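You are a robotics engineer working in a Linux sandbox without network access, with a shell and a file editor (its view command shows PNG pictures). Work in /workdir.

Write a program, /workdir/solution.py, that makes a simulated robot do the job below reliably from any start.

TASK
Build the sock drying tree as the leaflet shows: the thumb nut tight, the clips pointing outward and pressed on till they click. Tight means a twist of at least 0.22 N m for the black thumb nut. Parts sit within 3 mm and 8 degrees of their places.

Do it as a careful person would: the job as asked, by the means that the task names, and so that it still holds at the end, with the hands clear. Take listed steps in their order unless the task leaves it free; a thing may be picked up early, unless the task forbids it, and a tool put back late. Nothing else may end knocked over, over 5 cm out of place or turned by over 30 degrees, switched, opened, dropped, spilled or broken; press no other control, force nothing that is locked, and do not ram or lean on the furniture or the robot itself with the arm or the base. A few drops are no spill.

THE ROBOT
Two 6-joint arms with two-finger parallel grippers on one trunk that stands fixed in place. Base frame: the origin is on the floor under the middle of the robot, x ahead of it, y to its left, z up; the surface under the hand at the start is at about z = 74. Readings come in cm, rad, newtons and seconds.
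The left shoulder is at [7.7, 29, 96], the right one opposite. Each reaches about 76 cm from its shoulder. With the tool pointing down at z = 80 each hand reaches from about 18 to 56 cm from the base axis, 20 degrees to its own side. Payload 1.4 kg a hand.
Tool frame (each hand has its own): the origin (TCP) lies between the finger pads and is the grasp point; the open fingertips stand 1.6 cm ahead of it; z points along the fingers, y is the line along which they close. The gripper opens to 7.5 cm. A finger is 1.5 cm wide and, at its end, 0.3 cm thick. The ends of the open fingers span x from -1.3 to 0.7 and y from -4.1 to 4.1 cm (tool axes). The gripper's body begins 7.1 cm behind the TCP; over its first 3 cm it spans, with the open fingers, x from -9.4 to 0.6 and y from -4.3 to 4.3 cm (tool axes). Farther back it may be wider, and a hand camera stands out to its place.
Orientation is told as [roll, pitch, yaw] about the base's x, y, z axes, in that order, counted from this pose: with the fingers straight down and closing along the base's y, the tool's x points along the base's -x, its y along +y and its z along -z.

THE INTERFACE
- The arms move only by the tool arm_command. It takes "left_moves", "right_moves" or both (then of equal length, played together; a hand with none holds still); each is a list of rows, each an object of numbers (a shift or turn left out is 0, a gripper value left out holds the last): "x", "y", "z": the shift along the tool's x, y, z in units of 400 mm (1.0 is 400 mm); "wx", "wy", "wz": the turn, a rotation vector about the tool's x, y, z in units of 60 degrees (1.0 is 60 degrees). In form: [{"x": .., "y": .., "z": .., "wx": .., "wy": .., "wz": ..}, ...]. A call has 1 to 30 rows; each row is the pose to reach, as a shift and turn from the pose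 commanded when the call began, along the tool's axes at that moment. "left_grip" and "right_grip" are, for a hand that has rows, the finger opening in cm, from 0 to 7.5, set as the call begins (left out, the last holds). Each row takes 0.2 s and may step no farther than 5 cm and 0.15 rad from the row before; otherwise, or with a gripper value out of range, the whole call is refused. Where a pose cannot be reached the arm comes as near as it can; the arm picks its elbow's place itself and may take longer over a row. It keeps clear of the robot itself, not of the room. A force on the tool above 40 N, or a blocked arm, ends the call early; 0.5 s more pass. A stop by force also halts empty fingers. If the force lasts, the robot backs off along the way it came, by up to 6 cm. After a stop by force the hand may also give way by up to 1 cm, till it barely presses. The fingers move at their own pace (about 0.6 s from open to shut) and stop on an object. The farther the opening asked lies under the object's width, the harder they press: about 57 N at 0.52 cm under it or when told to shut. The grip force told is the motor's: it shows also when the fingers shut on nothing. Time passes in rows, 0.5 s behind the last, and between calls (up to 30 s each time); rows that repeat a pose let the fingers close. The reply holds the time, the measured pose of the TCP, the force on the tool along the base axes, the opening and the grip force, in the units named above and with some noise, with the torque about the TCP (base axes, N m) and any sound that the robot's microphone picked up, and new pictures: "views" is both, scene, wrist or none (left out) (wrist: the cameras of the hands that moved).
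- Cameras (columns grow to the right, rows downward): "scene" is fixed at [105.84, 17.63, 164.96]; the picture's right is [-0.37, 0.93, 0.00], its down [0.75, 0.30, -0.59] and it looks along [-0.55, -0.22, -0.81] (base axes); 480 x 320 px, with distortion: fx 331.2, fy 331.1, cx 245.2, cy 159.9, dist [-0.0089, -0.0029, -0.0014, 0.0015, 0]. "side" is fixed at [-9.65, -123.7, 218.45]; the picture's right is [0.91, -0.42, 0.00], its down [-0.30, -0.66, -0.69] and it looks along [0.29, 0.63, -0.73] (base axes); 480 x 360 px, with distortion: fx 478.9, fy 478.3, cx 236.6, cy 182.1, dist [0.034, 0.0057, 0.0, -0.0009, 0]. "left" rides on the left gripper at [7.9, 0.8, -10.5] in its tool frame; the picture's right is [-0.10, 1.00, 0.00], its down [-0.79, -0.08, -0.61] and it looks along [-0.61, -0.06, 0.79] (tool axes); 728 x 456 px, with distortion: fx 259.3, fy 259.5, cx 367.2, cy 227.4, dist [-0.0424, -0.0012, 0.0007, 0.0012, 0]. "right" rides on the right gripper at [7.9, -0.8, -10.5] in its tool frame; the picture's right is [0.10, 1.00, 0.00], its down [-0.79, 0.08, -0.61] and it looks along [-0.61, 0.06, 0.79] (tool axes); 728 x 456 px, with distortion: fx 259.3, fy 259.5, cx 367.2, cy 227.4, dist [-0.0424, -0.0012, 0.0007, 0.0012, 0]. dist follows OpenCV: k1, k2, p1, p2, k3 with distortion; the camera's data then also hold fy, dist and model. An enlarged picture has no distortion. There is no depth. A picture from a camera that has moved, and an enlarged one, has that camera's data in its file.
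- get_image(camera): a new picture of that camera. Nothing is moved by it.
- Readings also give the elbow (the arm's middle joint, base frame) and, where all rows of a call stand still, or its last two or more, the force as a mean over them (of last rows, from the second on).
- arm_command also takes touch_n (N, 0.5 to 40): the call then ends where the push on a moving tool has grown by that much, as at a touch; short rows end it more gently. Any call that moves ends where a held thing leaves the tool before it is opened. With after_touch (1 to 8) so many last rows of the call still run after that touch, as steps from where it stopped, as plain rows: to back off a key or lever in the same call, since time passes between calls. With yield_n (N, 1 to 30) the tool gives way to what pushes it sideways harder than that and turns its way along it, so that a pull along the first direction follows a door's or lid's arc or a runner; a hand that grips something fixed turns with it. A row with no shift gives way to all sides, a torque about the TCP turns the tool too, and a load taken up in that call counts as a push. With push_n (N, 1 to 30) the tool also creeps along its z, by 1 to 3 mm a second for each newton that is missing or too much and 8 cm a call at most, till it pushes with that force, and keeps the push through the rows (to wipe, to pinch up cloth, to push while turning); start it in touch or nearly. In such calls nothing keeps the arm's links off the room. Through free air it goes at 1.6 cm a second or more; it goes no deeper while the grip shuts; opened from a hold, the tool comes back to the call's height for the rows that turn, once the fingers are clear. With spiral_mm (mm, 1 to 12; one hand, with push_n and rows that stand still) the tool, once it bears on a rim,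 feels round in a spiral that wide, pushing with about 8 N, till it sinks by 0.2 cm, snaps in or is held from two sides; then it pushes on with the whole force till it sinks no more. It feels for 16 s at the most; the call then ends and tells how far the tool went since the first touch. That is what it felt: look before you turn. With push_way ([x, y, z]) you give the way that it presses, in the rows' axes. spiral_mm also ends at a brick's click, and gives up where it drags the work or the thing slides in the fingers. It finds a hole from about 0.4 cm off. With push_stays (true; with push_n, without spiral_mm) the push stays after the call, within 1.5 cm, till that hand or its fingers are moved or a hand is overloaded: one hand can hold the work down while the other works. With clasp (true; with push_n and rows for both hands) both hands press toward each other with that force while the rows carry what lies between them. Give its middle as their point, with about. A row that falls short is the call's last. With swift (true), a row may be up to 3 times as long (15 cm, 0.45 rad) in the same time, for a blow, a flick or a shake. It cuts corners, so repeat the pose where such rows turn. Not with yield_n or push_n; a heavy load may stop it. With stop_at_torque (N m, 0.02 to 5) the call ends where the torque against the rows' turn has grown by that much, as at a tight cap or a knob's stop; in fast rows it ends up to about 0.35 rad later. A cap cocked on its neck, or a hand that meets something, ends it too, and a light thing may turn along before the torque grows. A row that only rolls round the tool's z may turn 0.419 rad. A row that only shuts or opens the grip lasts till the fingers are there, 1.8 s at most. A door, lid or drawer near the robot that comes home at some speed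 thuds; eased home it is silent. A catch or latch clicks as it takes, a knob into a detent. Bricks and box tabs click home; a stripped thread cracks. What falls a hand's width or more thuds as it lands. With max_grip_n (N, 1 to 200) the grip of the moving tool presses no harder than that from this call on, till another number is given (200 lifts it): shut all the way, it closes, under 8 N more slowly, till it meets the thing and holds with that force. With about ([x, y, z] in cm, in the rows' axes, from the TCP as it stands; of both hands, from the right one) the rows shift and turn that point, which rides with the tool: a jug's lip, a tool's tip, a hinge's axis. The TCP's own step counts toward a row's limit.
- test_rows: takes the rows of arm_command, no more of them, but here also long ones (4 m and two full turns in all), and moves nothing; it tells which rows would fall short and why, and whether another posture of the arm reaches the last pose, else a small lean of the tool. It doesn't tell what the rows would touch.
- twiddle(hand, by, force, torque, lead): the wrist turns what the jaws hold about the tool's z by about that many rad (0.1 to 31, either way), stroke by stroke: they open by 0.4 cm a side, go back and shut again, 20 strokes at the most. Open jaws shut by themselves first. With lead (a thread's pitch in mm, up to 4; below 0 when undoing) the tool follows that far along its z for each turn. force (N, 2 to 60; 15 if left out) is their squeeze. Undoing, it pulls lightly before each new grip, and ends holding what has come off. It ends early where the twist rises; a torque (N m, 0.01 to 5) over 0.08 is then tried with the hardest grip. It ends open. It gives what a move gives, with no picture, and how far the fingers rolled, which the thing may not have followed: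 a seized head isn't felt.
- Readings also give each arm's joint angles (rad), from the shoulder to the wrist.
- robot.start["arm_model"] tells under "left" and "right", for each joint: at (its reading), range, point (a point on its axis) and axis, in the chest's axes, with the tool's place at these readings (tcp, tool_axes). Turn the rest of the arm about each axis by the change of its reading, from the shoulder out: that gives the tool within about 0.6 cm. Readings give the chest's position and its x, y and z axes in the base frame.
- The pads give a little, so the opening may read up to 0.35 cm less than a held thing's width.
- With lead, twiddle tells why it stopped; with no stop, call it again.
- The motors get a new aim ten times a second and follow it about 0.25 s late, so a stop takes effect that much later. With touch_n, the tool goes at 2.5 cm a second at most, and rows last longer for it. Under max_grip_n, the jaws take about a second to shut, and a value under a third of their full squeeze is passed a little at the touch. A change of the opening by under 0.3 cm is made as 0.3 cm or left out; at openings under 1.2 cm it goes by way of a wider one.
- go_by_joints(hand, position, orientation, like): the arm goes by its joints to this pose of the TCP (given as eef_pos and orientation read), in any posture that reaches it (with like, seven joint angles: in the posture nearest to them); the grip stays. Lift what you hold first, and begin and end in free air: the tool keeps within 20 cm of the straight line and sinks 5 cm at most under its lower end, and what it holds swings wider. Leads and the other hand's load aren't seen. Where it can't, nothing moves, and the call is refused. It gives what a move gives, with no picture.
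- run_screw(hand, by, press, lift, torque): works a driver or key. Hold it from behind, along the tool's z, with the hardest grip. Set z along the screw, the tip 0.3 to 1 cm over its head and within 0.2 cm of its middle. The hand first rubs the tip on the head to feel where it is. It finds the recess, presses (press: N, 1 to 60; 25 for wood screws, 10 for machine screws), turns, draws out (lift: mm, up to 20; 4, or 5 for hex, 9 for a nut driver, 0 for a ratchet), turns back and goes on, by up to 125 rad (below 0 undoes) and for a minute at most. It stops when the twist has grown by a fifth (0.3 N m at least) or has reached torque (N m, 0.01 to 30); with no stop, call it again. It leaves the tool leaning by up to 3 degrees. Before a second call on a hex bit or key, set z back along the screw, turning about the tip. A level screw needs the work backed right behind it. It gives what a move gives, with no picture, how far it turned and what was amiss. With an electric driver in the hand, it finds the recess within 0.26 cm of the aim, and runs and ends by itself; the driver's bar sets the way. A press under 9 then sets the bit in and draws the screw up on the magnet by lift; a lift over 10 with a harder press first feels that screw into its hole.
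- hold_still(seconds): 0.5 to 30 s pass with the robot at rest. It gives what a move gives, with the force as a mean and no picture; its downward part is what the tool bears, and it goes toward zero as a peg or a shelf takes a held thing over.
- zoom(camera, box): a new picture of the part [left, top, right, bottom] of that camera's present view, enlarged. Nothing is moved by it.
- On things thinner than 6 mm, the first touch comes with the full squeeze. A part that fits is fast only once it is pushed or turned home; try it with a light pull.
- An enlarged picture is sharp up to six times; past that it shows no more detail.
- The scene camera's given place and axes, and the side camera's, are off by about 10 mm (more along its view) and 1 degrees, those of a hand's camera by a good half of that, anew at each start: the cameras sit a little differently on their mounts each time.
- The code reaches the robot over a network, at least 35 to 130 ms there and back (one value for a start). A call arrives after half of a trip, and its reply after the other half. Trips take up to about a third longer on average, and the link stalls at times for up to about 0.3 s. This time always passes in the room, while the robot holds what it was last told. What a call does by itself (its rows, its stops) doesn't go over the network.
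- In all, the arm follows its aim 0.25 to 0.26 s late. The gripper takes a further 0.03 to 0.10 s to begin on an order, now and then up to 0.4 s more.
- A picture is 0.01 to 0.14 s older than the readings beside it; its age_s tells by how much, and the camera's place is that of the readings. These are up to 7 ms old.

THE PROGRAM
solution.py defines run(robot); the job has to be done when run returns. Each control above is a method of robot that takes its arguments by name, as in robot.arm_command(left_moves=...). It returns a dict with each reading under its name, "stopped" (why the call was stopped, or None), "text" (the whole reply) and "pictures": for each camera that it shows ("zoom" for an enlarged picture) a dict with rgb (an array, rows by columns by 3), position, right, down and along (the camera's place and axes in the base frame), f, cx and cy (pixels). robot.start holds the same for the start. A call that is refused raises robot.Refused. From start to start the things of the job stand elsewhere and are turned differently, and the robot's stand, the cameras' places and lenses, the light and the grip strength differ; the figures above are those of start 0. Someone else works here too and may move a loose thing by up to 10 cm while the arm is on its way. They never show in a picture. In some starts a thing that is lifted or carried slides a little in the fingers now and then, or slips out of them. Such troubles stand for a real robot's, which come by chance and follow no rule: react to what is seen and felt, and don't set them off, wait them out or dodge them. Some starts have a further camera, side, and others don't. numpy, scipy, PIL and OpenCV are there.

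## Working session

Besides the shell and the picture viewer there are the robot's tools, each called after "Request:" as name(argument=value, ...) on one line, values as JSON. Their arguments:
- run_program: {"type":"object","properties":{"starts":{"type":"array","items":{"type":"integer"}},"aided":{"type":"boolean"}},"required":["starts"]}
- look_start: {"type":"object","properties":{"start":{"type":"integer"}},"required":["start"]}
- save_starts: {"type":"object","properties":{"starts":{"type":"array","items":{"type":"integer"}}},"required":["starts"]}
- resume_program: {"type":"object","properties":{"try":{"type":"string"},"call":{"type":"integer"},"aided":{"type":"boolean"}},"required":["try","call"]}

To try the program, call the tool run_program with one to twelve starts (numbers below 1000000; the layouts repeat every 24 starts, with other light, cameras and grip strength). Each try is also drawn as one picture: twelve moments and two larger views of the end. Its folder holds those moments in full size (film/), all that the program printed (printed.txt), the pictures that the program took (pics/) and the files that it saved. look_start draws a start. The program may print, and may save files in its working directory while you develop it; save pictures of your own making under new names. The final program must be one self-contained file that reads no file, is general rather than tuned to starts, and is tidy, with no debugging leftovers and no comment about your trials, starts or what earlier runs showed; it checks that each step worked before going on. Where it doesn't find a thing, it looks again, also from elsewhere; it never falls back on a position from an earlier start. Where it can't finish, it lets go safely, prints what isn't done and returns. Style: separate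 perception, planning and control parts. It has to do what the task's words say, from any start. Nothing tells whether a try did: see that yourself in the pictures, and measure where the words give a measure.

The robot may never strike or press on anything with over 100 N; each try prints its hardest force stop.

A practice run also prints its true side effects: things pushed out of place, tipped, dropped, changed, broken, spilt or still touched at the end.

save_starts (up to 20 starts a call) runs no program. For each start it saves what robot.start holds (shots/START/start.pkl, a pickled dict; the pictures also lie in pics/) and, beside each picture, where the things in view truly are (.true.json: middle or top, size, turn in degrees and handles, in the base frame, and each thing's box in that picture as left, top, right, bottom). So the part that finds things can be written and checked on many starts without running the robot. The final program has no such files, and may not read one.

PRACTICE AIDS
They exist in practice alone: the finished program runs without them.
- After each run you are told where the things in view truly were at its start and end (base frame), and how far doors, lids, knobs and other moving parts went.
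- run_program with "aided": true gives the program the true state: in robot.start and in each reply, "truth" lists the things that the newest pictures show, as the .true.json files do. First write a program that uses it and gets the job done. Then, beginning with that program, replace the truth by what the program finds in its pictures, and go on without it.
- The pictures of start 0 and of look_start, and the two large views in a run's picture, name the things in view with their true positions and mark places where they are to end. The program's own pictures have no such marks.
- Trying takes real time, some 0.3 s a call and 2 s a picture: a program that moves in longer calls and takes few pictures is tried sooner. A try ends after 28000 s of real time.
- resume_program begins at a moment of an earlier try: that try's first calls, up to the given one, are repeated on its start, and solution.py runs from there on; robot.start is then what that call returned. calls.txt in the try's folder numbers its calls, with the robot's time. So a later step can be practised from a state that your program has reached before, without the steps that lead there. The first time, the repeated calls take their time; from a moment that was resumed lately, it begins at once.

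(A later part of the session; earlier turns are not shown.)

```bash
cd /workdir && cat dev/cfg.py && cat dev/scen1.py && cat dev/scen_lib.py && grep '##' runs/029_start13/dbg/log.txt | head -150
```

```text
RESUME='/workdir/dev/resume.pkl'
STOP=None
TROUBLES=30
EXTRA='/workdir/dev/scen1.py'
exec(open('/workdir/dev/scen_lib.py').read())
def build():
    drop('arm on arm',ARM,over(ARM,6,(1,1,0)))
    drop('arm rolled',ARM,free(ARM,4),(70,0,0))
    drop('clip rolled',CLIP,free(CLIP,4),(70,0,0))
    drop('clip on clip',CLIP,over(CLIP,8,(0,.5,0)))
    drop('nut on side',NUT,free(NUT,4),(0,75,0))
    drop('clamp on arm',CLAMP,over(ARM,8,(0,1.5,0)))
    drop('arm on hub',ARM,over(HUB,6,(3,2,0)))
    drop('clip on hub',CLIP,over(HUB,5,(-3,3,0)))
    DEV.world(job)
job.build=build
P=job.planner; W=job.world
def settle_down():
    for _ in range(12):
        step=job.next_step()
        if not(step==job.recover or getattr(step,'func',None)==job.rescue): break
        DEV.checkpoint(job)
        try: step()
        except Trouble as t: DEV.trouble(job,t); job.troubled,job.lost_near=True,t.lost_near
    DEV.log('SETTLED missing',[k.name for k in W.missing],'askew',[t.kind.name for t in W.things if t.askew])
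def drop(label,kind,middles,turn=(0,0,0),yaws=range(0,360,20)):
    """middles(thing) -> list of points for the part's middle"""
    DEV.log('SCENARIO',label); best=None
    for t in W.loose(kind):
        for h in job.hands:
            G=[g for g in grasps_of(kind) if not g.skew][::1 if kind.slender else 2]
            pk=P.picks(h,kind,t.place,G,P.obstacles(h,[t]))
            ms=middles(t)
            if not ms: continue
            places=np.array([upright(m,y*DEG)@pose(turn=np.array(turn)*DEG)@pose(-np.array(kind.middle)) for m in ms for y in yaws])
            for g in sorted(pk,key=lambda g:pk[g]+g.cost)[:8 if kind.slender else 200]:
                c=P.strain(h,places@g.tool)+pk[g]+g.cost
                for k in np.argsort(c)[:5]:
                    if c[k]<np.inf and (best is None or c[k]<best[0]) and P._line_room(h,places[k]@g.tool,1,min(7.5,g.width+2),P.obstacles(h,[t]))>0.5: best=(c[k],Pick(h,t,g,0),places[k])
    if not best: DEV.log('SKIPPED'); return
    _,pick,place=best; h=pick.hand
    try:
        job.take(pick); job.travel(h,place@pick.grasp.tool)
        job.lost_near=apply(h.load,kind.middle); DEV.log('DROP at',job.lost_near); w=h.held.width; h.held=None; h.grip(min(7.5,w+2))
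        if abs(h.tool[2,1])>.3: h.glide(h.tool@pose((0,0,-4)),pace=4,learn=0)
    except Trouble as t: DEV.trouble(job,t); job.lost_near=t.lost_near
    job.troubled=True; settle_down()
def over(kind,dz,off=(0,0,0)): return lambda t:[apply(o.place,np.add(o.kind.middle,off))+dz*UP for o in W.things if o.kind is kind and o is not t]
def free(kind,dz):
    def f(t):
        pl,room=P.free_places(DRIP,[t]); return [p[:3,3]+dz*UP for p in pl[::18][::3]]
    return f
 331 ## SCENARIO arm on arm
 331 ## grasp arm left [56.18 33.91 74.7 ] cost 0 pitch 10.0 skew 0.0
 338 ## gripped 1.11 of 1.16
 341 ## DROP at [37.03 29.33 80.59]
 342 ## checkpoint 342 sim 591 real 459
 347 ## checkpoint 347 sim 593 real 464
 351 ## grasp arm left [36.18 30.52 75.57] cost -3.028 pitch 180.0 skew 0.0
 357 ## gripped 1.1 of 1.25
 359 ## put down arm [39.  39.  74.7] 180.0
 369 ## checkpoint 369 sim 628 real 497
 373 ## grasp arm left [38.94 40.2  74.73] cost -4.478 pitch 180.0 skew 0.0
 383 ## gripped 1.1 of 1.25
 385 ## put down arm [39.  42.  74.7] 180.0
 395 ## checkpoint 395 sim 684 real 538
 399 ## grasp arm left [39.05 43.1  74.79] cost -4.472 pitch 180.0 skew 0.0
 405 ## gripped 1.1 of 1.25
 407 ## put down arm [39.  42.  74.7] 180.0
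 417 ## checkpoint 417 sim 720 real 567
 421 ## grasp arm left [39.04 42.79 74.71] cost -4.477 pitch 180.0 skew 0.0
 428 ## gripped 1.1 of 1.25
 430 ## put down arm [39.  42.  74.7] 180.0
 440 ## checkpoint 440 sim 763 real 602
 444 ## grasp arm left [39.04 43.56 74.74] cost -4.468 pitch 180.0 skew 0.0
 450 ## gripped 1.11 of 1.25
 452 ## put down arm [39.  45.  74.7] 180.0
 462 ## checkpoint 462 sim 800 real 634
 466 ## grasp arm left [39.13 46.02 74.74] cost -4.472 pitch 180.0 skew 0.0
 473 ## gripped 1.11 of 1.25
 475 ## put down arm [39.  45.  74.7] 180.0
 485 ## checkpoint 485 sim 842 real 668
 489 ## grasp arm left [39.08 46.19 74.73] cost -4.452 pitch 180.0 skew 0.0
 497 ## gripped 1.1 of 1.25
 499 ## put down arm [39.  45.  74.7] 180.0
 509 ## checkpoint 509 sim 886 real 702
 513 ## grasp arm left [39.03 46.26 74.72] cost -4.44 pitch 180.0 skew 0.0
 522 ## gripped 1.1 of 1.25
 524 ## put down arm [39.  45.  74.7] 180.0
 534 ## checkpoint 534 sim 931 real 743
 538 ## grasp arm left [39.04 46.25 74.73] cost -4.457 pitch 180.0 skew 0.0
 544 ## gripped 1.1 of 1.25
 546 ## put down arm [39.  45.  74.7] 180.0
 556 ## checkpoint 556 sim 968 real 778
 560 ## grasp arm left [39.08 46.01 74.73] cost -4.441 pitch 180.0 skew 0.0
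 569 ## gripped 1.1 of 1.25
 571 ## put down arm [39.  45.  74.7] 180.0
 581 ## checkpoint 581 sim 1018 real 816
 585 ## grasp arm left [39.06 46.38 74.72] cost -4.445 pitch 180.0 skew 0.0
 592 ## gripped 1.1 of 1.25
 594 ## put down arm [39.  45.  74.7] 180.0
 604 ## SETTLED missing [] askew ['arm']
 604 ## SCENARIO arm rolled
 604 ## grasp arm left [38.53 28.6  74.71] cost 0 pitch 5.0 skew 0.0
 612 ## gripped 1.11 of 1.16
 615 ## DROP at [54.05 42.13 78.36]
 617 ## checkpoint 617 sim 1093 real 876
 621 ## checkpoint 621 sim 1097 real 880
 625 ## grasp arm left [39.1  46.17 74.74] cost -4.451 pitch 180.0 skew 0.0
 633 ## gripped 1.1 of 1.25
 635 ## put down arm [39.  45.  74.7] 180.0
 645 ## checkpoint 645 sim 1144 real 914
 649 ## grasp arm left [39.02 46.   74.71] cost -4.459 pitch 180.0 skew 0.0
 656 ## gripped 1.11 of 1.25
 658 ## put down arm [39.  45.  74.7] 180.0
 668 ## checkpoint 668 sim 1186 real 950
 672 ## grasp arm left [38.94 46.5  74.73] cost -4.443 pitch 180.0 skew 0.0
 681 ## gripped 1.1 of 1.25
 683 ## put down arm [39.  45.  74.7] 180.0
 693 ## checkpoint 693 sim 1236 real 987
 697 ## grasp arm left [38.87 46.58 74.72] cost -4.463 pitch 180.0 skew 0.0
 706 ## gripped 1.1 of 1.25
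 708 ## put down arm [39.  45.  74.7] 180.0
 718 ## checkpoint 718 sim 1291 real 1025
 722 ## grasp arm left [39.03 46.26 74.7 ] cost -4.454 pitch 180.0 skew 0.0
 731 ## gripped 1.1 of 1.25
 733 ## put down arm [39.  45.  74.7] 180.0
 743 ## checkpoint 743 sim 1346 real 1061
 747 ## grasp arm left [38.86 45.1  74.73] cost -4.48 pitch 180.0 skew 0.0
 754 ## gripped 1.1 of 1.25
 756 ## put down arm [39.  45.  74.7] 180.0
 766 ## checkpoint 766 sim 1389 real 1089
 770 ## grasp arm left [38.95 46.16 74.73] cost -4.448 pitch 180.0 skew 0.0
 780 ## gripped 1.11 of 1.25
 782 ## put down arm [39.  45.  74.7] 180.0
 792 ## checkpoint 792 sim 1445 real 1125
 796 ## grasp arm left [39.01 46.18 74.72] cost -4.458 pitch 180.0 skew 0.0
 805 ## gripped 1.1 of 1.25
 807 ## put down arm [39.  45.  74.7] 180.0
 817 ## checkpoint 817 sim 1500 real 1162
 821 ## grasp arm left [38.86 45.89 74.75] cost -4.468 pitch 180.0 skew 0.0
 828 ## gripped 1.1 of 1.25
 830 ## put down arm [39.  45.  74.7] 180.0
 840 ## checkpoint 840 sim 1542 real 1194
 844 ## grasp arm left [39.07 46.3  74.71] cost -4.453 pitch 180.0 skew 0.0
 851 ## gripped 1.1 of 1.25
 853 ## put down arm [39.  45.  74.7] 180.0
 863 ## checkpoint 863 sim 1585 real 1226
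 867 ## grasp arm left [39.01 46.1  74.72] cost -4.468 pitch 180.0 skew 0.0
 875 ## gripped 1.1 of 1.25
 877 ## put down arm [39.  45.  74.7] 180.0
 887 ## SETTLED missing [] askew ['arm']
 887 ## SCENARIO clip rolled
 887 ## grasp clip right [ 50.62 -26.79  74.61] cost 0 pitch 5.0 skew 0.0
 894 ## gripped 1.23 of 1.25
 897 ## DROP at [ 42.26 -51.09  77.78]
 899 ## checkpoint 899 sim 1660 real 1282
 903 ## checkpoint 903 sim 1665 real 1285
 908 ## grasp arm left [39.08 46.2  74.71] cost -4.45 pitch 180.0 skew 0.0
 917 ## gripped 1.11 of 1.25
 919 ## put down arm [39.  45.  74.7] 180.0
 929 ## checkpoint 929 sim 1721 real 1324
 933 ## grasp arm left [39.05 46.14 74.71] cost -4.453 pitch 180.0 skew 0.0
 941 ## gripped 1.1 of 1.25
 943 ## put down arm [39.  45.  74.7] 180.0
 953 ## checkpoint 953 sim 1764 real 1358
 957 ## grasp arm left [39.04 46.   74.74] cost -4.457 pitch 180.0 skew 0.0
 964 ## gripped 1.1 of 1.25
 966 ## put down arm [39.  45.  74.7] 180.0
 976 ## checkpoint 976 sim 1807 real 1390
 980 ## grasp arm left [39.17 46.14 74.73] cost -4.468 pitch 180.0 skew 0.0
 987 ## gripped 1.1 of 1.25
 989 ## put down arm [39.  45.  74.7] 180.0
 999 ## checkpoint 999 sim 1850 real 1421
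1003 ## grasp arm left [38.87 46.35 74.73] cost -4.468 pitch 180.0 skew 0.0
1009 ## gripped 1.1 of 1.25
1011 ## put down arm [39.  45.  74.7] 180.0
1021 ## checkpoint 1021 sim 1887 real 1453
1025 ## grasp arm left [39.   45.98 74.69] cost -4.465 pitch 180.0 skew 0.0
1031 ## gripped 1.1 of 1.25
1033 ## put down arm [39.  45.  74.7] 180.0
1043 ## checkpoint 1043 sim 1924 real 1484
1047 ## grasp arm left [39.07 46.16 74.75] cost -4.449 pitch 180.0 skew 0.0
1055 ## gripped 1.1 of 1.25
1057 ## put down arm [39.  45.  74.7] 180.0
1067 ## checkpoint 1067 sim 1966 real 1520
1071 ## grasp arm left [39.06 46.16 74.69] cost -4.455 pitch 180.0 skew 0.0
1077 ## gripped 1.1 of 1.25
1079 ## put down arm [39.  45.  74.7] 180.0
1089 ## checkpoint 1089 sim 2003 real 1552
1093 ## grasp arm left [38.97 46.13 74.72] cost -4.442 pitch 180.0 skew 0.0
1103 ## gripped 1.1 of 1.25
1105 ## put down arm [39.  45.  74.7] 180.0
1115 ## checkpoint 1115 sim 2058 real 1594
1119 ## grasp arm left [39.09 46.3  74.77] cost -4.47 pitch 180.0 skew 0.0
1126 ## gripped 1.1 of 1.25
1128 ## put down arm [39.  45.  74.7] 180.0
1138 ## checkpoint 1138 sim 2101 real 1629
1142 ## grasp arm left [38.94 46.34 74.71] cost -4.452 pitch 180.0 skew 0.0
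1149 ## gripped 1.1 of 1.25
1151 ## put down arm [39.  45.  74.7] 180.0
1161 ## SETTLED missing [] askew ['arm']
```

```bash
cd /workdir && wc -l src/*.py && cat src/j_job.py
```

```text
   118 src/a_geom.py
   120 src/b_shape.py
   199 src/c_parts.py
   113 src/d_robot.py
   362 src/e_vision.py
   178 src/f_world.py
   249 src/g_eyes.py
   413 src/h_plan.py
   173 src/i_hand.py
   548 src/j_job.py
  2473 total
# ======================================================================================
# The job
# ======================================================================================

class Job:
    PARKED = (35, 22, 100, 0, 10)                                                   # bearing, radius, height, yaw, pitch
    SURVEY = ((-25, 20, 98, 30, 0), (-25, 34, 98, 60, 10), (-22, 42, 105, 5, 28), (20, 34, 98, -60, 10),
              (0, 34, 98, 30, 10), (0, 34, 98, 60, 10), (20, 41, 102, 30, 20))
    SITE = np.array([35.6, 3.0, TABLE])                                             # where the hands reach all of the tree
    STAND_LIFT, STAND_PULL = 13.0, 3.5
    NUT_TOUCH, NUT_TORQUE = 0.11, 0.35                                              # N m beyond the arm's own friction
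    MOST_TROUBLES, MOST_STEPS = 25, 120

    def __init__(self, robot):
        start = robot.start
        self.world = World({name: inverse(Hand.read_tool(start, name)) @ camera_pose(start["pictures"][name]) for name in SIDES})
        self.hands = [Hand(robot, self.world, name) for name in SIDES]
        self.eyes, self.planner = Eyes(robot, self.world), Planner(self.world, self.hands)
        self.active = None              # the hand that is not parked
        self.lost_near = None           # where a part has last gone missing
        self.hexagon_known = self.nut_tight = self.troubled = self.tree_lost = False

    # ---- getting about

    @staticmethod
    def station(hand, bearing, radius, height, yaw, pitch):
        """A pose given from the hand's shoulder, with angles in degrees that count outward."""
        position = shoulder(hand.side) * (1, 1, 0) + radius * heading(hand.side * bearing * DEG) + height * UP
        return tool_pose(position, hand.side * (bearing + yaw) * DEG, pitch * DEG)

    def travel(self, hand, tool, opening=None):
        if self.active not in (None, hand):
            self.park(self.active)
        self.active = hand
        if opening is not None and opening > hand.opening:
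            hand.opening = opening
        way = self.planner.route(hand, hand.readings_for(tool))
        if way is None and opening is not None and hand.width < opening - 0.5:
            hand.opening = hand.width
            self.travel(hand, tool)
            hand.grip(opening)
        elif way is None:
            self.planner.setbacks.append((hand.name, tool))
            raise Trouble(f"the {hand.name} hand found no free way")
        else:
            hand.travel(way, opening)

    def park(self, hand):
        self.active = hand
        self.travel(hand, self.station(hand, *self.PARKED))
        self.active = None

    # ---- looking

    def survey(self):
        shots = []
        for hand in self.hands:
            self.park(hand)
        for hand in self.hands:
            mount_known = False
            for station in self.SURVEY:
                self.travel(hand, self.station(hand, *station), OPEN)
                picture = self.eyes.wide_picture(hand)
                shots.append((hand, hand.q, picture))
                self.eyes.gains[hand.name] = colour_gain([shot[2] for shot in shots if shot[0] is hand])
                mount_known = mount_known or self.measure_mount(hand)
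                if mount_known:
                    self.eyes.glance(hand, picture, again=3)
            if not mount_known:
                raise Trouble(f"the {hand.name} hand's fingers did not show")
        self.eyes.map_table(shots)
        self.look_round()
        DEV.world(self)  # dev

    def measure_mount(self, hand):
        """Finds out how the camera sits on the hand, from the fingers at two openings."""
        seen = self.eyes.sight_fingers(hand)
        hand.grip(2.5)
        seen &= self.eyes.sight_fingers(hand)
        hand.grip(OPEN)
        return seen

    def look_at(self, point, count, distances=(6, 9), hands=None):
        """Takes a hand to one lookout on a point after another, and yields it at each."""
        for hand, tool in self.planner.lookouts(point, hands or [self.active or self.hands[0]], distances)[:count]:
            self.travel(hand, tool, OPEN)
            yield hand

    def look_round(self):
        """Looks where a part has gone missing and then over the table, each time from other places, till all are known."""
        if self.lost_near is not None and self.world.missing:
            point, self.lost_near = self.planner.ground_under(self.lost_near), None
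            for hand in self.look_at(point, 3, (11, 15), self.hands):
                self.eyes.search(hand)
                if not self.world.missing:
                    return
        for hand, station in itertools.product(sorted(self.hands, key=lambda each: each is not self.active), self.SURVEY):
            tool = self.station(hand, *(station + self.planner.random.uniform(-1, 1, 5) * (8, 3, 1.5, 15, 5)))
            if self.world.missing and self.planner.has_room(hand, tool):
                self.travel(hand, tool, OPEN)
                self.eyes.search(hand)

    def loose(self, kind):
        if not self.world.loose(kind):
            raise Trouble(f"no {kind.name} is to be seen")
        return self.world.loose(kind)

    def find_tree(self):
        """Looks for the tree round the place where it stood."""
        stand = self.world.mounted(STAND)[0]
        mark = (self.world.mounted(HUB) or [stand])[0]
        for hand in self.look_at(apply(stand.place, POST_TOP * UP), 3, (12, 15)):
            if self.eyes.sight(hand, mark, move=SHOVED, mover=stand):
                self.tree_lost = self.hexagon_known = False
                return
        self.tree_lost = False
        raise Trouble("the tree is not to be seen")

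    def measure_hexagon(self):
        """Turns the stand's frame so that it has the flats of the hexagon where the hub has those of its bore."""
        stand, yaws, scores = self.world.mounted(STAND)[0], np.arange(60) * DEG, 0
        for hand in self.look_at(apply(stand.place, (POST_TOP + 2) * UP), 3):
            if self.eyes.sight(hand, stand, move=NUDGED):
                scores = scores + self.eyes.hex_scores(hand, stand, yaws)
        if np.ptp(scores) == 0:
            raise Trouble("the stand's hexagon did not show")
        DEV.log("hexagon", np.argmax(scores), np.round(scores[::3], 1))  # dev
        stand.place = stand.place @ upright((0, 0, 0), yaws[np.argmax(scores)] - yaw_of(stand.place))
        self.hexagon_known = True

    # ---- handling

    def approach(self, pick):
        """Takes the open hand over a loose thing, for a fresh look at it and at what lies round it."""
        hand, thing, grasp, kind = pick.hand, pick.thing, pick.grasp, pick.thing.kind
        DEV.log("grasp", kind.name, hand.name, thing.middle, "cost", pick.cost, "pitch", 180 - tilt_of(grasp.tool) / DEG, "skew", grasp.skew / DEG)  # dev
        self.travel(hand, shifted(thing.place @ grasp.tool, grasp.rise * UP), grasp.opening)
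        self.eyes.glance(hand)
        if thing in self.world.things:
            self.eyes.examine(hand, thing)
        if thing not in self.world.things:
            raise Trouble(f"the {kind.name} is not as it was seen", thing.middle)
        if not self.planner.still_free(pick):
            raise Trouble(f"the way to the {kind.name} is no longer free")

    def close_on(self, pick):
        hand, thing, grasp, kind = pick.hand, pick.thing, pick.grasp, pick.thing.kind
        goal = thing.place @ grasp.tool
        if apart(hand.tool[:3, 3], goal[:3, 3]) > 0.3 or norm(between(hand.tool, goal)[3:]) > 3 * DEG:
            hand.glide(shifted(goal, grasp.rise * UP))
        hand.glide(shifted(goal, 0.8 * UP))
        hand.settle(goal, (0, 0, PAD), 0.12)
        miss = apply(inverse(goal), hand.tool[:3, 3]) * (1, 0, 1)
        hand.grip(0)
        DEV.log("gripped", hand.width, "of", grasp.width)  # dev
        if not -0.4 < hand.width - grasp.width < 0.3 or hand.width < 0.4 * grasp.width - 0.02:
            hand.grip(min(OPEN, max(grasp.opening, hand.width + self.planner.RELEASE)))
            self.world.doubt(thing, *NUDGED)
            raise Trouble(f"the fingers did not close well on the {kind.name}")
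        self.world.things.remove(thing)
        place = shifted(inverse(grasp.closed), -miss)
        hand.held = Held(kind, grasp.width, place, place)

    def take(self, pick):
        self.approach(pick)
        self.close_on(pick)
        pick.hand.glide(self.planner.way_out(pick.hand, pick.grasp.rise), pace=0.8)
        self.check_load(pick.hand)

    def check_load(self, hand):
        if not self.eyes.sight_held(hand):
            raise Trouble(f"the {hand.held.kind.name} doesn't show in the {hand.name} hand")

    def let_go(self, hand, opening, rise, seat=None):
        """Opens the fingers, draws them out and up, and returns the thing that they leave on a seat or on the table."""
        kind = hand.held.kind
        rest = upright((*apply(hand.load, kind.middle)[:2], TABLE), math.atan2(*hand.load[1::-1, 0])) @ pose((-kind.middle[0], 0, 0))
        thing, hand.held = self.world.add(kind, seat.place, *SETTLED, seat) if seat else self.world.add(kind, rest, *LAID), None
        hand.grip(opening)
        if abs(hand.tool[2, 1]) > 0.3:
            hand.glide(hand.tool @ pose((0, 0, -2.5)), pace=0.3, learn=0)
        hand.glide(self.planner.way_out(hand, rise))
        return thing

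    def put_down(self, hand):
        """Lays the held part on the table, if possible where it can be taken for mounting."""
        kind = hand.held.kind
        for _ in range(3):
            grasp, ghost = Grasp.for_laying(hand.held), Thing(kind, hand.load, None)
            picks = [Pick(hand, ghost, grasp, 0)]
            place = self.planner.resting_place(ghost, picks, self.planner.mountings(kind))[1]
            place = self.planner.resting_place(ghost, picks)[1] if place is None else place
            if place is None:
                break
            DEV.log("put down", kind.name, apply(place, kind.middle), yaw_of(place) / DEG)  # dev
            self.travel(hand, shifted(place @ grasp.tool, grasp.rise * UP))
            self.eyes.glance(hand)
            self.eyes.sight_held(hand)
            goal = place @ Grasp.for_laying(hand.held).tool
            if norm(between(hand.tool, goal)[3:]) < 20 * DEG and distances(apply(place, kind.probes), self.planner.obstacles(hand)).min() > 1.5:
                hand.glide(shifted(goal, 0.8 * UP))
                hand.ease(goal, rows=16, force=-1.0 * UP)
                return self.leave(hand, grasp.opening, grasp.rise)
        raise Trouble(f"there is no room to lay the {kind.name} down")

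    def leave(self, hand, opening, rise):
        """Lets go of a thing on the table, and measures how it has come to lie."""
        thing = self.let_go(hand, opening, rise)
        self.eyes.examine(hand, thing)
        if thing not in self.world.things:
            self.lost_near = thing.middle
            self.look_round()

    def rescue(self, thing):
        """Takes a part that lies askew, hemmed in or at the limit of reach, and lays it in a free place."""
        for hand in self.look_at(thing.middle, 2, (5, 8, 12), self.hands):
            self.eyes.examine(hand, thing)
            if thing not in self.world.things:
                raise Trouble(f"the {thing.kind.name} is not as it was seen", thing.middle)
        pick = self.planner.rescue(thing)
        if pick is None:
            self.planner.setbacks.clear()
            raise Trouble(f"neither hand can take the {thing.kind.name}")
        self.take(pick)
        self.put_down(pick.hand)

    # ---- the stand

    def set_up_stand(self):
        """One step towards having the stand at its site: clears a part out of its way, or slides it there."""
        stand, planner = self.loose(STAND)[0], self.planner
        if planner.site is None:
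            site = self.SITE * (1, math.copysign(1, self.loose(NUT)[0].middle[1]), 1)
            planner.site = upright(site + (max(0, 7.5 - self.world.table.from_edge(site)), 0, 0))
        if apart(stand.middle, planner.site[:3, 3]) < 1.2:
            planner.site, stand.mounted = None, True
            return
        hindering = [thing for thing in self.world.loose() if thing is not stand and planner.in_the_way(thing)]
        picks = [pick for thing in hindering if (pick := planner.staging(thing, planner.mountings(thing.kind)))]
        if picks:
            pick = min(picks, key=lambda each: each.cost)
            self.take(pick)
            self.put_down(pick.hand)
        else:
            self.slide_stand(stand)

    def slide_stand(self, stand):
        """The stand is too heavy to lift, so the hand takes most of its weight and slides it."""
        pick, goal = self.planner.drag(stand)
        if pick is None:
            self.planner.setbacks.clear()
            raise Trouble("neither hand can slide the stand")
        hand, known = pick.hand, self.world.loose()
        self.approach(pick)
        if any(self.planner.in_the_path(thing) for thing in self.world.loose() if thing not in known):
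            raise Trouble("a part has come into the stand's path")
        self.close_on(pick)
        start, end = hand.tool, goal @ pick.grasp.tool
        hand.glide(start, force=self.STAND_LIFT / 2 * UP)
        for attempt in range(4):
            way = (goal[:3, 3] - hand.load[:3, 3]) * (1, 1, 0)
            DEV.log("slide", hand.load[:3, 3], "tilt", tilt_of(hand.load) / DEG, "way", way, hand.force)  # dev
            if norm(way) < 0.5:
                break
            end = shifted(end, way * (attempt > 0))
            hand.glide(end, pace=0.6, start=start, force=self.STAND_LIFT * UP + self.STAND_PULL * way / norm(way))
            start = end
        level = upright((*hand.load[:2, 3], TABLE), yaw_of(hand.load)) @ pick.grasp.tool
        hand.glide(level, start=level, force=self.STAND_LIFT / 2 * UP)
        hand.glide(level, start=level, learn=0)
        self.leave(hand, OPEN, pick.grasp.rise)

    # ---- mounting

    def advance(self, kind):
        """Mounts a part of this kind, or else lays one where it can be taken for that."""
        if kind is HUB and not self.hexagon_known:
            self.measure_hexagon()
        things, mountings = self.loose(kind), self.planner.mountings(kind)
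        pick = self.planner.direct(things, mountings)
        if pick:
            self.take(pick)
            return self.mount(pick.hand)
        picks = [pick for thing in things if (pick := self.planner.staging(thing, mountings))]
        if not picks:
            return self.rescue(things[self.planner.random.integers(len(things))])
        pick = min(picks, key=lambda each: each.cost)
        self.take(pick)
        self.put_down(pick.hand)

    @staticmethod
    def over(hand, seat, height):
        """The tool pose that holds the part so high over its seat."""
        return shifted(seat.place, height * seat.place[:3, 2]) @ inverse(hand.held.place)

    def sight_mounted(self, hand, thing, move=None):
        """Measures a part of the tree. All but the stand have play, and may have been shifted in it by a touch."""
        if thing.seat:
            self.world.reseat(thing)
        return self.eyes.sight(hand, thing, move=move, mover=self.world.mounted(STAND)[0])

    def sight_tree(self, hand, anchor):
        """Measures the tree afresh: the hub, which shows best, and then what the next part goes on."""
        self.world.doubt(self.world.mounted(STAND)[0], *DRIFTED)
        if anchor.kind in (ARM, CLAMP):
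            self.sight_mounted(hand, self.world.mounted(HUB)[0], NUDGED)
        if not self.sight_mounted(hand, anchor, NUDGED):
            self.tree_lost = True
            raise Trouble(f"the {anchor.kind.name} is not where it was seen")

    def height_over(self, hand, seat):
        """Measures the held part and what it goes on; returns how high it is over its seat."""
        seen = self.sight_mounted(hand, seat.anchor)
        self.check_load(hand)
        DEV.log("offset", seat.miss(hand.load)[:3], seat.miss(hand.load)[3:] / DEG, seen)  # dev
        return seat.miss(hand.load)[2]

    def mount(self, hand):
        kind, world, planner = hand.held.kind, self.world, self.planner
        seat, strain = planner.best_seat(hand, world.free_seats(kind), Grasp.of(hand.held), planner.tree_obstacles(hand, kind))
        if seat is None:
            raise Trouble(f"the {kind.name} can't be mounted as it is held")
        DEV.log("mount", kind.name, hand.name, seat.place[:3, 3], yaw_of(seat.place) / DEG, "strain", strain)  # dev
        self.travel(hand, planner.viewpoint(hand, self.eyes, self.over(hand, seat, seat.gates[0] + 2), seat.anchor))
        self.sight_tree(hand, seat.anchor)
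        self.check_load(hand)
        self.travel(hand, self.over(hand, seat, seat.gates[0] + 1.2))
        for gate in seat.gates:
            (self.hook_on if kind is HUB and gate == seat.gates[-1] else self.pass_gate)(hand, seat, gate)
        self.lower_home(hand, seat)
        if kind is CLIP:
            self.press_till_click(hand, seat)
        self.confirm(hand, self.let_go(hand, hand.held.width + planner.RELEASE, 3.5, seat))
        planner.setbacks.clear()

    def line_up(self, hand, seat, gate, aside):
        """Brings the bore just over what it has to find, and returns the tool pose for that."""
        hand.glide(self.over(hand, seat, gate + 0.8), pace=0.4)
        foot = hand.held.place[:3, 3]
        for _ in range(3):
            hand.settle(shifted(self.over(hand, seat, gate + 0.5), aside), foot, 0.1)
            self.height_over(hand, seat)
            if apart(hand.load[:3, 3] - aside, apply(seat.place, gate * UP)) < 0.25:
                break
        return shifted(self.over(hand, seat, gate + 0.5), aside)

    def pass_gate(self, hand, seat, gate):
        aside = np.zeros(3)
        for attempt in range(8):
            start = self.line_up(hand, seat, gate, aside)
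            hand.ease(shifted(start, -1.4 * UP), start, force=-1.0 * UP)
            excess = self.height_over(hand, seat) - gate
            if excess < -0.45:
                return
            ray = hand.load[:3, 3] - self.eyes.lens(hand).eye
            aside = ray * (1, 1, 0) * np.clip(excess, -0.25, 0.25) / ray[2] + 0.1 * (attempt > 1) * heading(2.4 * attempt)
            DEV.log("stuck", gate, excess, aside)  # dev
        raise Trouble(f"the {hand.held.kind.name} doesn't go on")

    def hook_on(self, hand, seat, gate):
        """The hub's bore is a close fit. Tilted, its low corner reaches past the hexagon and is drawn against it."""
        for turn, twist in zip((0, 120, 240, 180, 300, 60, 0, 120, 240, 180), (0, 0, 0, 0, 3, -3, -3, 3, 6, -6)):
            foot = hand.held.place[:3, 3]
            level = turned_about(self.over(hand, seat, gate), foot, twist * DEG * UP)
            way = heading(math.atan2(level[1, 0], level[0, 0]) + turn * DEG)
            tilted = turned_about(level, foot, 4.5 * DEG * np.cross(UP, way))
            over, down, across = (shifted(tilted, shift) for shift in (0.5 * way + 0.5 * UP, 0.5 * way, -0.9 * way))
            hand.glide(shifted(level, 0.6 * UP), pace=0.4, learn=0)
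            hand.ease(over, rows=16, learn=0)
            hand.ease(down, over, rows=12, force=-1.5 * UP)
            hand.ease(across, down, force=-2.0 * UP)
            hand.ease(shifted(level, -0.2 * way - 0.7 * UP), across, force=-1.5 * UP)
            if self.height_over(hand, seat) < gate - 0.4:
                return
            DEV.log("stuck", gate, turn, twist)  # dev
        self.hexagon_known = False
        raise Trouble("the hub doesn't go on")

    def lower_home(self, hand, seat):
        """Takes a part that is past all gates down to its seat, and turns it straight there."""
        kind = hand.held.kind
        rest = THREAD if kind is NUT else 0
        if seat.miss(hand.load)[2] > 1.5:
            hand.glide(self.over(hand, seat, 0.8), pace=0.3, learn=0)
        for force, skew in ((1.5, 1.5), (3.0, 2.0), (3.0, 3.0), (5.0, 5.0)):
            hand.ease(self.over(hand, seat, rest), force=-force * UP)
            if self.height_over(hand, seat) < rest + 0.25 and (not kind.slender or abs(seat.miss(hand.load)[5]) < skew * DEG):
                return
        raise Trouble(f"the {kind.name} doesn't go all the way down")

    def press_till_click(self, hand, seat):
        home, hand.heard = self.over(hand, seat, 0), ""
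        for force in range(6, 33, 2):
            hand.follow([hand.readings_for(home)] * 2, force=-force * UP)
            DEV.log("press", force, hand.force, hand.tool[:3, 3] - home[:3, 3], hand.heard)  # dev
            if "snap" in hand.heard or "click" in hand.heard:
                break
        for share in (0.5, 0.1):
            hand.follow([hand.readings_for(home)] * 2, force=-share * force * UP)
        if not ("snap" in hand.heard or "click" in hand.heard):
            raise Trouble("the clip did not click")

    def confirm(self, hand, thing):
        """Checks, from other sides too if need be, that a part that has just been let go of is on its seat."""
        seat, seen = thing.seat, False
        for _ in itertools.chain([hand], self.look_at(apply(seat.place, thing.kind.middle), 2)):
            self.sight_mounted(hand, seat.anchor)
            self.world.doubt(thing, *SETTLED)
            seen = self.eyes.sight(hand, thing, move=COCKED) or seen
            DEV.log("confirm", thing.kind.name, seen, seat.miss(thing.place)[:3] * 10, seat.miss(thing.place)[3:] / DEG)  # dev
            if seen and thing.sits:
                return
        if not seen:
            self.world.things.remove(thing)
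        elif thing.kind is not CLIP:
            thing.mounted, thing.seat = False, None
        raise Trouble(f"the {thing.kind.name} doesn't sit right", thing.middle)

    # ---- the nut

    def tighten(self):
        """Screws the nut down, stroke by stroke, till it takes the torque."""
        nut, idle = self.world.mounted(NUT)[0], []
        hand, grasp, sweep = self.planner.stroke(nut)
        DEV.log("stroke", hand.name, sweep)  # dev
        if sweep < 0.5:
            raise Trouble("neither hand can turn the nut")
        self.travel(hand, shifted(upright(nut.place[:3, 3]) @ grasp.tool, grasp.rise * UP), grasp.opening)
        axis = self.sight_nut(hand, nut)
        hand.glide(shifted(axis @ grasp.tool, 0.8 * UP))
        for _ in range(math.ceil(1.6 * THREAD / PITCH * 2 * math.pi / sweep)):
            hand.settle(axis @ grasp.tool, (0, 0, PAD), 0.15)
            hand.grip(0)
            if abs(hand.width - grasp.width) > 0.45:
                raise Trouble("the fingers did not close well on the nut")
            turned, tight = self.turn_nut(hand, axis, sweep, idle)
            hand.grip(grasp.opening)
            hand.swing(axis, grasp.tool, -turned, 0, learn=0)
            axis = self.sight_nut(hand, nut)
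            if tight and nut.seat.miss(nut.place)[2] > 0.3:
                raise Trouble("the nut binds before it is down")
            if tight:
                self.nut_tight = True
                return hand.glide(shifted(hand.tool, grasp.rise * UP))
        raise Trouble("the nut doesn't get tight")

    def sight_nut(self, hand, nut):
        self.world.doubt(nut, (0.05, 0.05, 0.1), np.zeros(3))
        self.eyes.sight(hand, nut, move=NUDGED)
        DEV.log("nut", nut.seat.miss(nut.place)[:3])  # dev
        return upright(nut.place[:3, 3])

    def turn_nut(self, hand, axis, sweep, idle):
        """One stroke; returns its angle and whether the nut is tight. `idle` gathers angles and twists of free running."""
        hold, turned, twists = inverse(axis) @ hand.tool, 0.0, [0.0]
        while turned < sweep - 0.05:
            bears = twists[-1] > self.NUT_TOUCH
            step = min(0.06 if bears or not turned else 0.26, sweep - turned)
            hand.swing(axis, hold, -turned, -turned - step, force=-(6.0 if bears else 1.5) * UP)
            turned += step
            twists.append(hand.torque[2] - np.median([twist for angle, twist in idle if abs(angle - turned) < 0.4] or [0.06]))
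            DEV.log("turn", turned, hand.torque[2], twists[-1])  # dev
            if twists[-1] < self.NUT_TOUCH:
                idle.append((turned, hand.torque[2]))
            elif np.mean(twists[-2:]) > self.NUT_TORQUE:
                return turned, True
        return turned, False

    # ---- the whole

    def recover(self):
        """Gets the working hand clear and empty."""
        hand = self.active or self.hands[0]
        if hand.held and hand.held.kind is STAND:
            self.leave(hand, OPEN, 1.0)
        elif not hand.held and hand.opening < hand.width - 0.1:
            hand.grip(min(OPEN, hand.width + self.planner.RELEASE))
        hand.glide(self.planner.way_out(hand), learn=0)
        if not all(each.aim_known for each in self.hands):
            for each in self.hands:
                each.reset_aim()
        if hand.held:
            self.put_down(hand)
        self.look_round()
        self.troubled = False

    def next_step(self):
        if self.troubled:
            return self.recover
        if self.world.table is None:
            return self.survey
        if self.tree_lost:
            return self.find_tree
        if askew := [thing for thing in self.world.things if thing.askew]:
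            return partial(self.rescue, max(askew, key=lambda thing: thing.middle[2]))
        if not self.world.mounted(STAND):
            return self.set_up_stand
        if self.world.mounted(NUT) and not self.nut_tight:
            return self.tighten
        return next((partial(self.advance, kind) for kind in MOUNTS if len(self.world.mounted(kind)) < kind.count), None)

    def build(self):
        troubles = 0
        for _ in range(self.MOST_STEPS):
            step = self.next_step()
            if step is None or troubles >= self.MOST_TROUBLES:
                break
            DEV.checkpoint(self)  # dev
            try:
                step()
            except Trouble as trouble:
                print(f"Trying again: {trouble}.")
                DEV.trouble(self, trouble)  # dev
                troubles, self.troubled, self.lost_near = troubles + 1, True, trouble.lost_near
                self.planner.setbacks += [(self.active.name, self.active.tool)] if self.active else []
        self.withdraw()
        DEV.world(self)  # dev
        print("\n".join(self.faults()) or "The sock drying tree is built.")

    def withdraw(self):
        """Leaves both hands empty and clear, as far as that can be done."""
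        for hand in sorted(self.hands, key=lambda each: each is not self.active):
            for action in (self.unload, self.park):
                try:
                    action(hand)
                except Trouble as trouble:
                    print(f"While withdrawing: {trouble}.")

    def unload(self, hand):
        """Lets go of a part on whatever is under it."""
        if hand.held:
            hand.glide(shifted(hand.tool, -self.planner.depth_below(hand) * UP), learn=0)
            self.let_go(hand, min(OPEN, hand.width + 1.5), 3.5)

    def faults(self):
        counts = {kind: sum(thing.seat is None or thing.sits for thing in self.world.mounted(kind)) for kind in KINDS}
        found = [f"Not done: {kind.name}, {count} of {kind.count} in place." for kind, count in counts.items() if count < kind.count]
        return found + ["Not done: the thumb nut is not tight."] * (not self.nut_tight)


def run(robot):
    robot = DEV.begin(robot)  # dev
    job = Job(robot)
    DEV.restore(job)  # dev
    with DEV.guard():  # dev
        job.build()  # dev
    return  # dev
    job.build()
```

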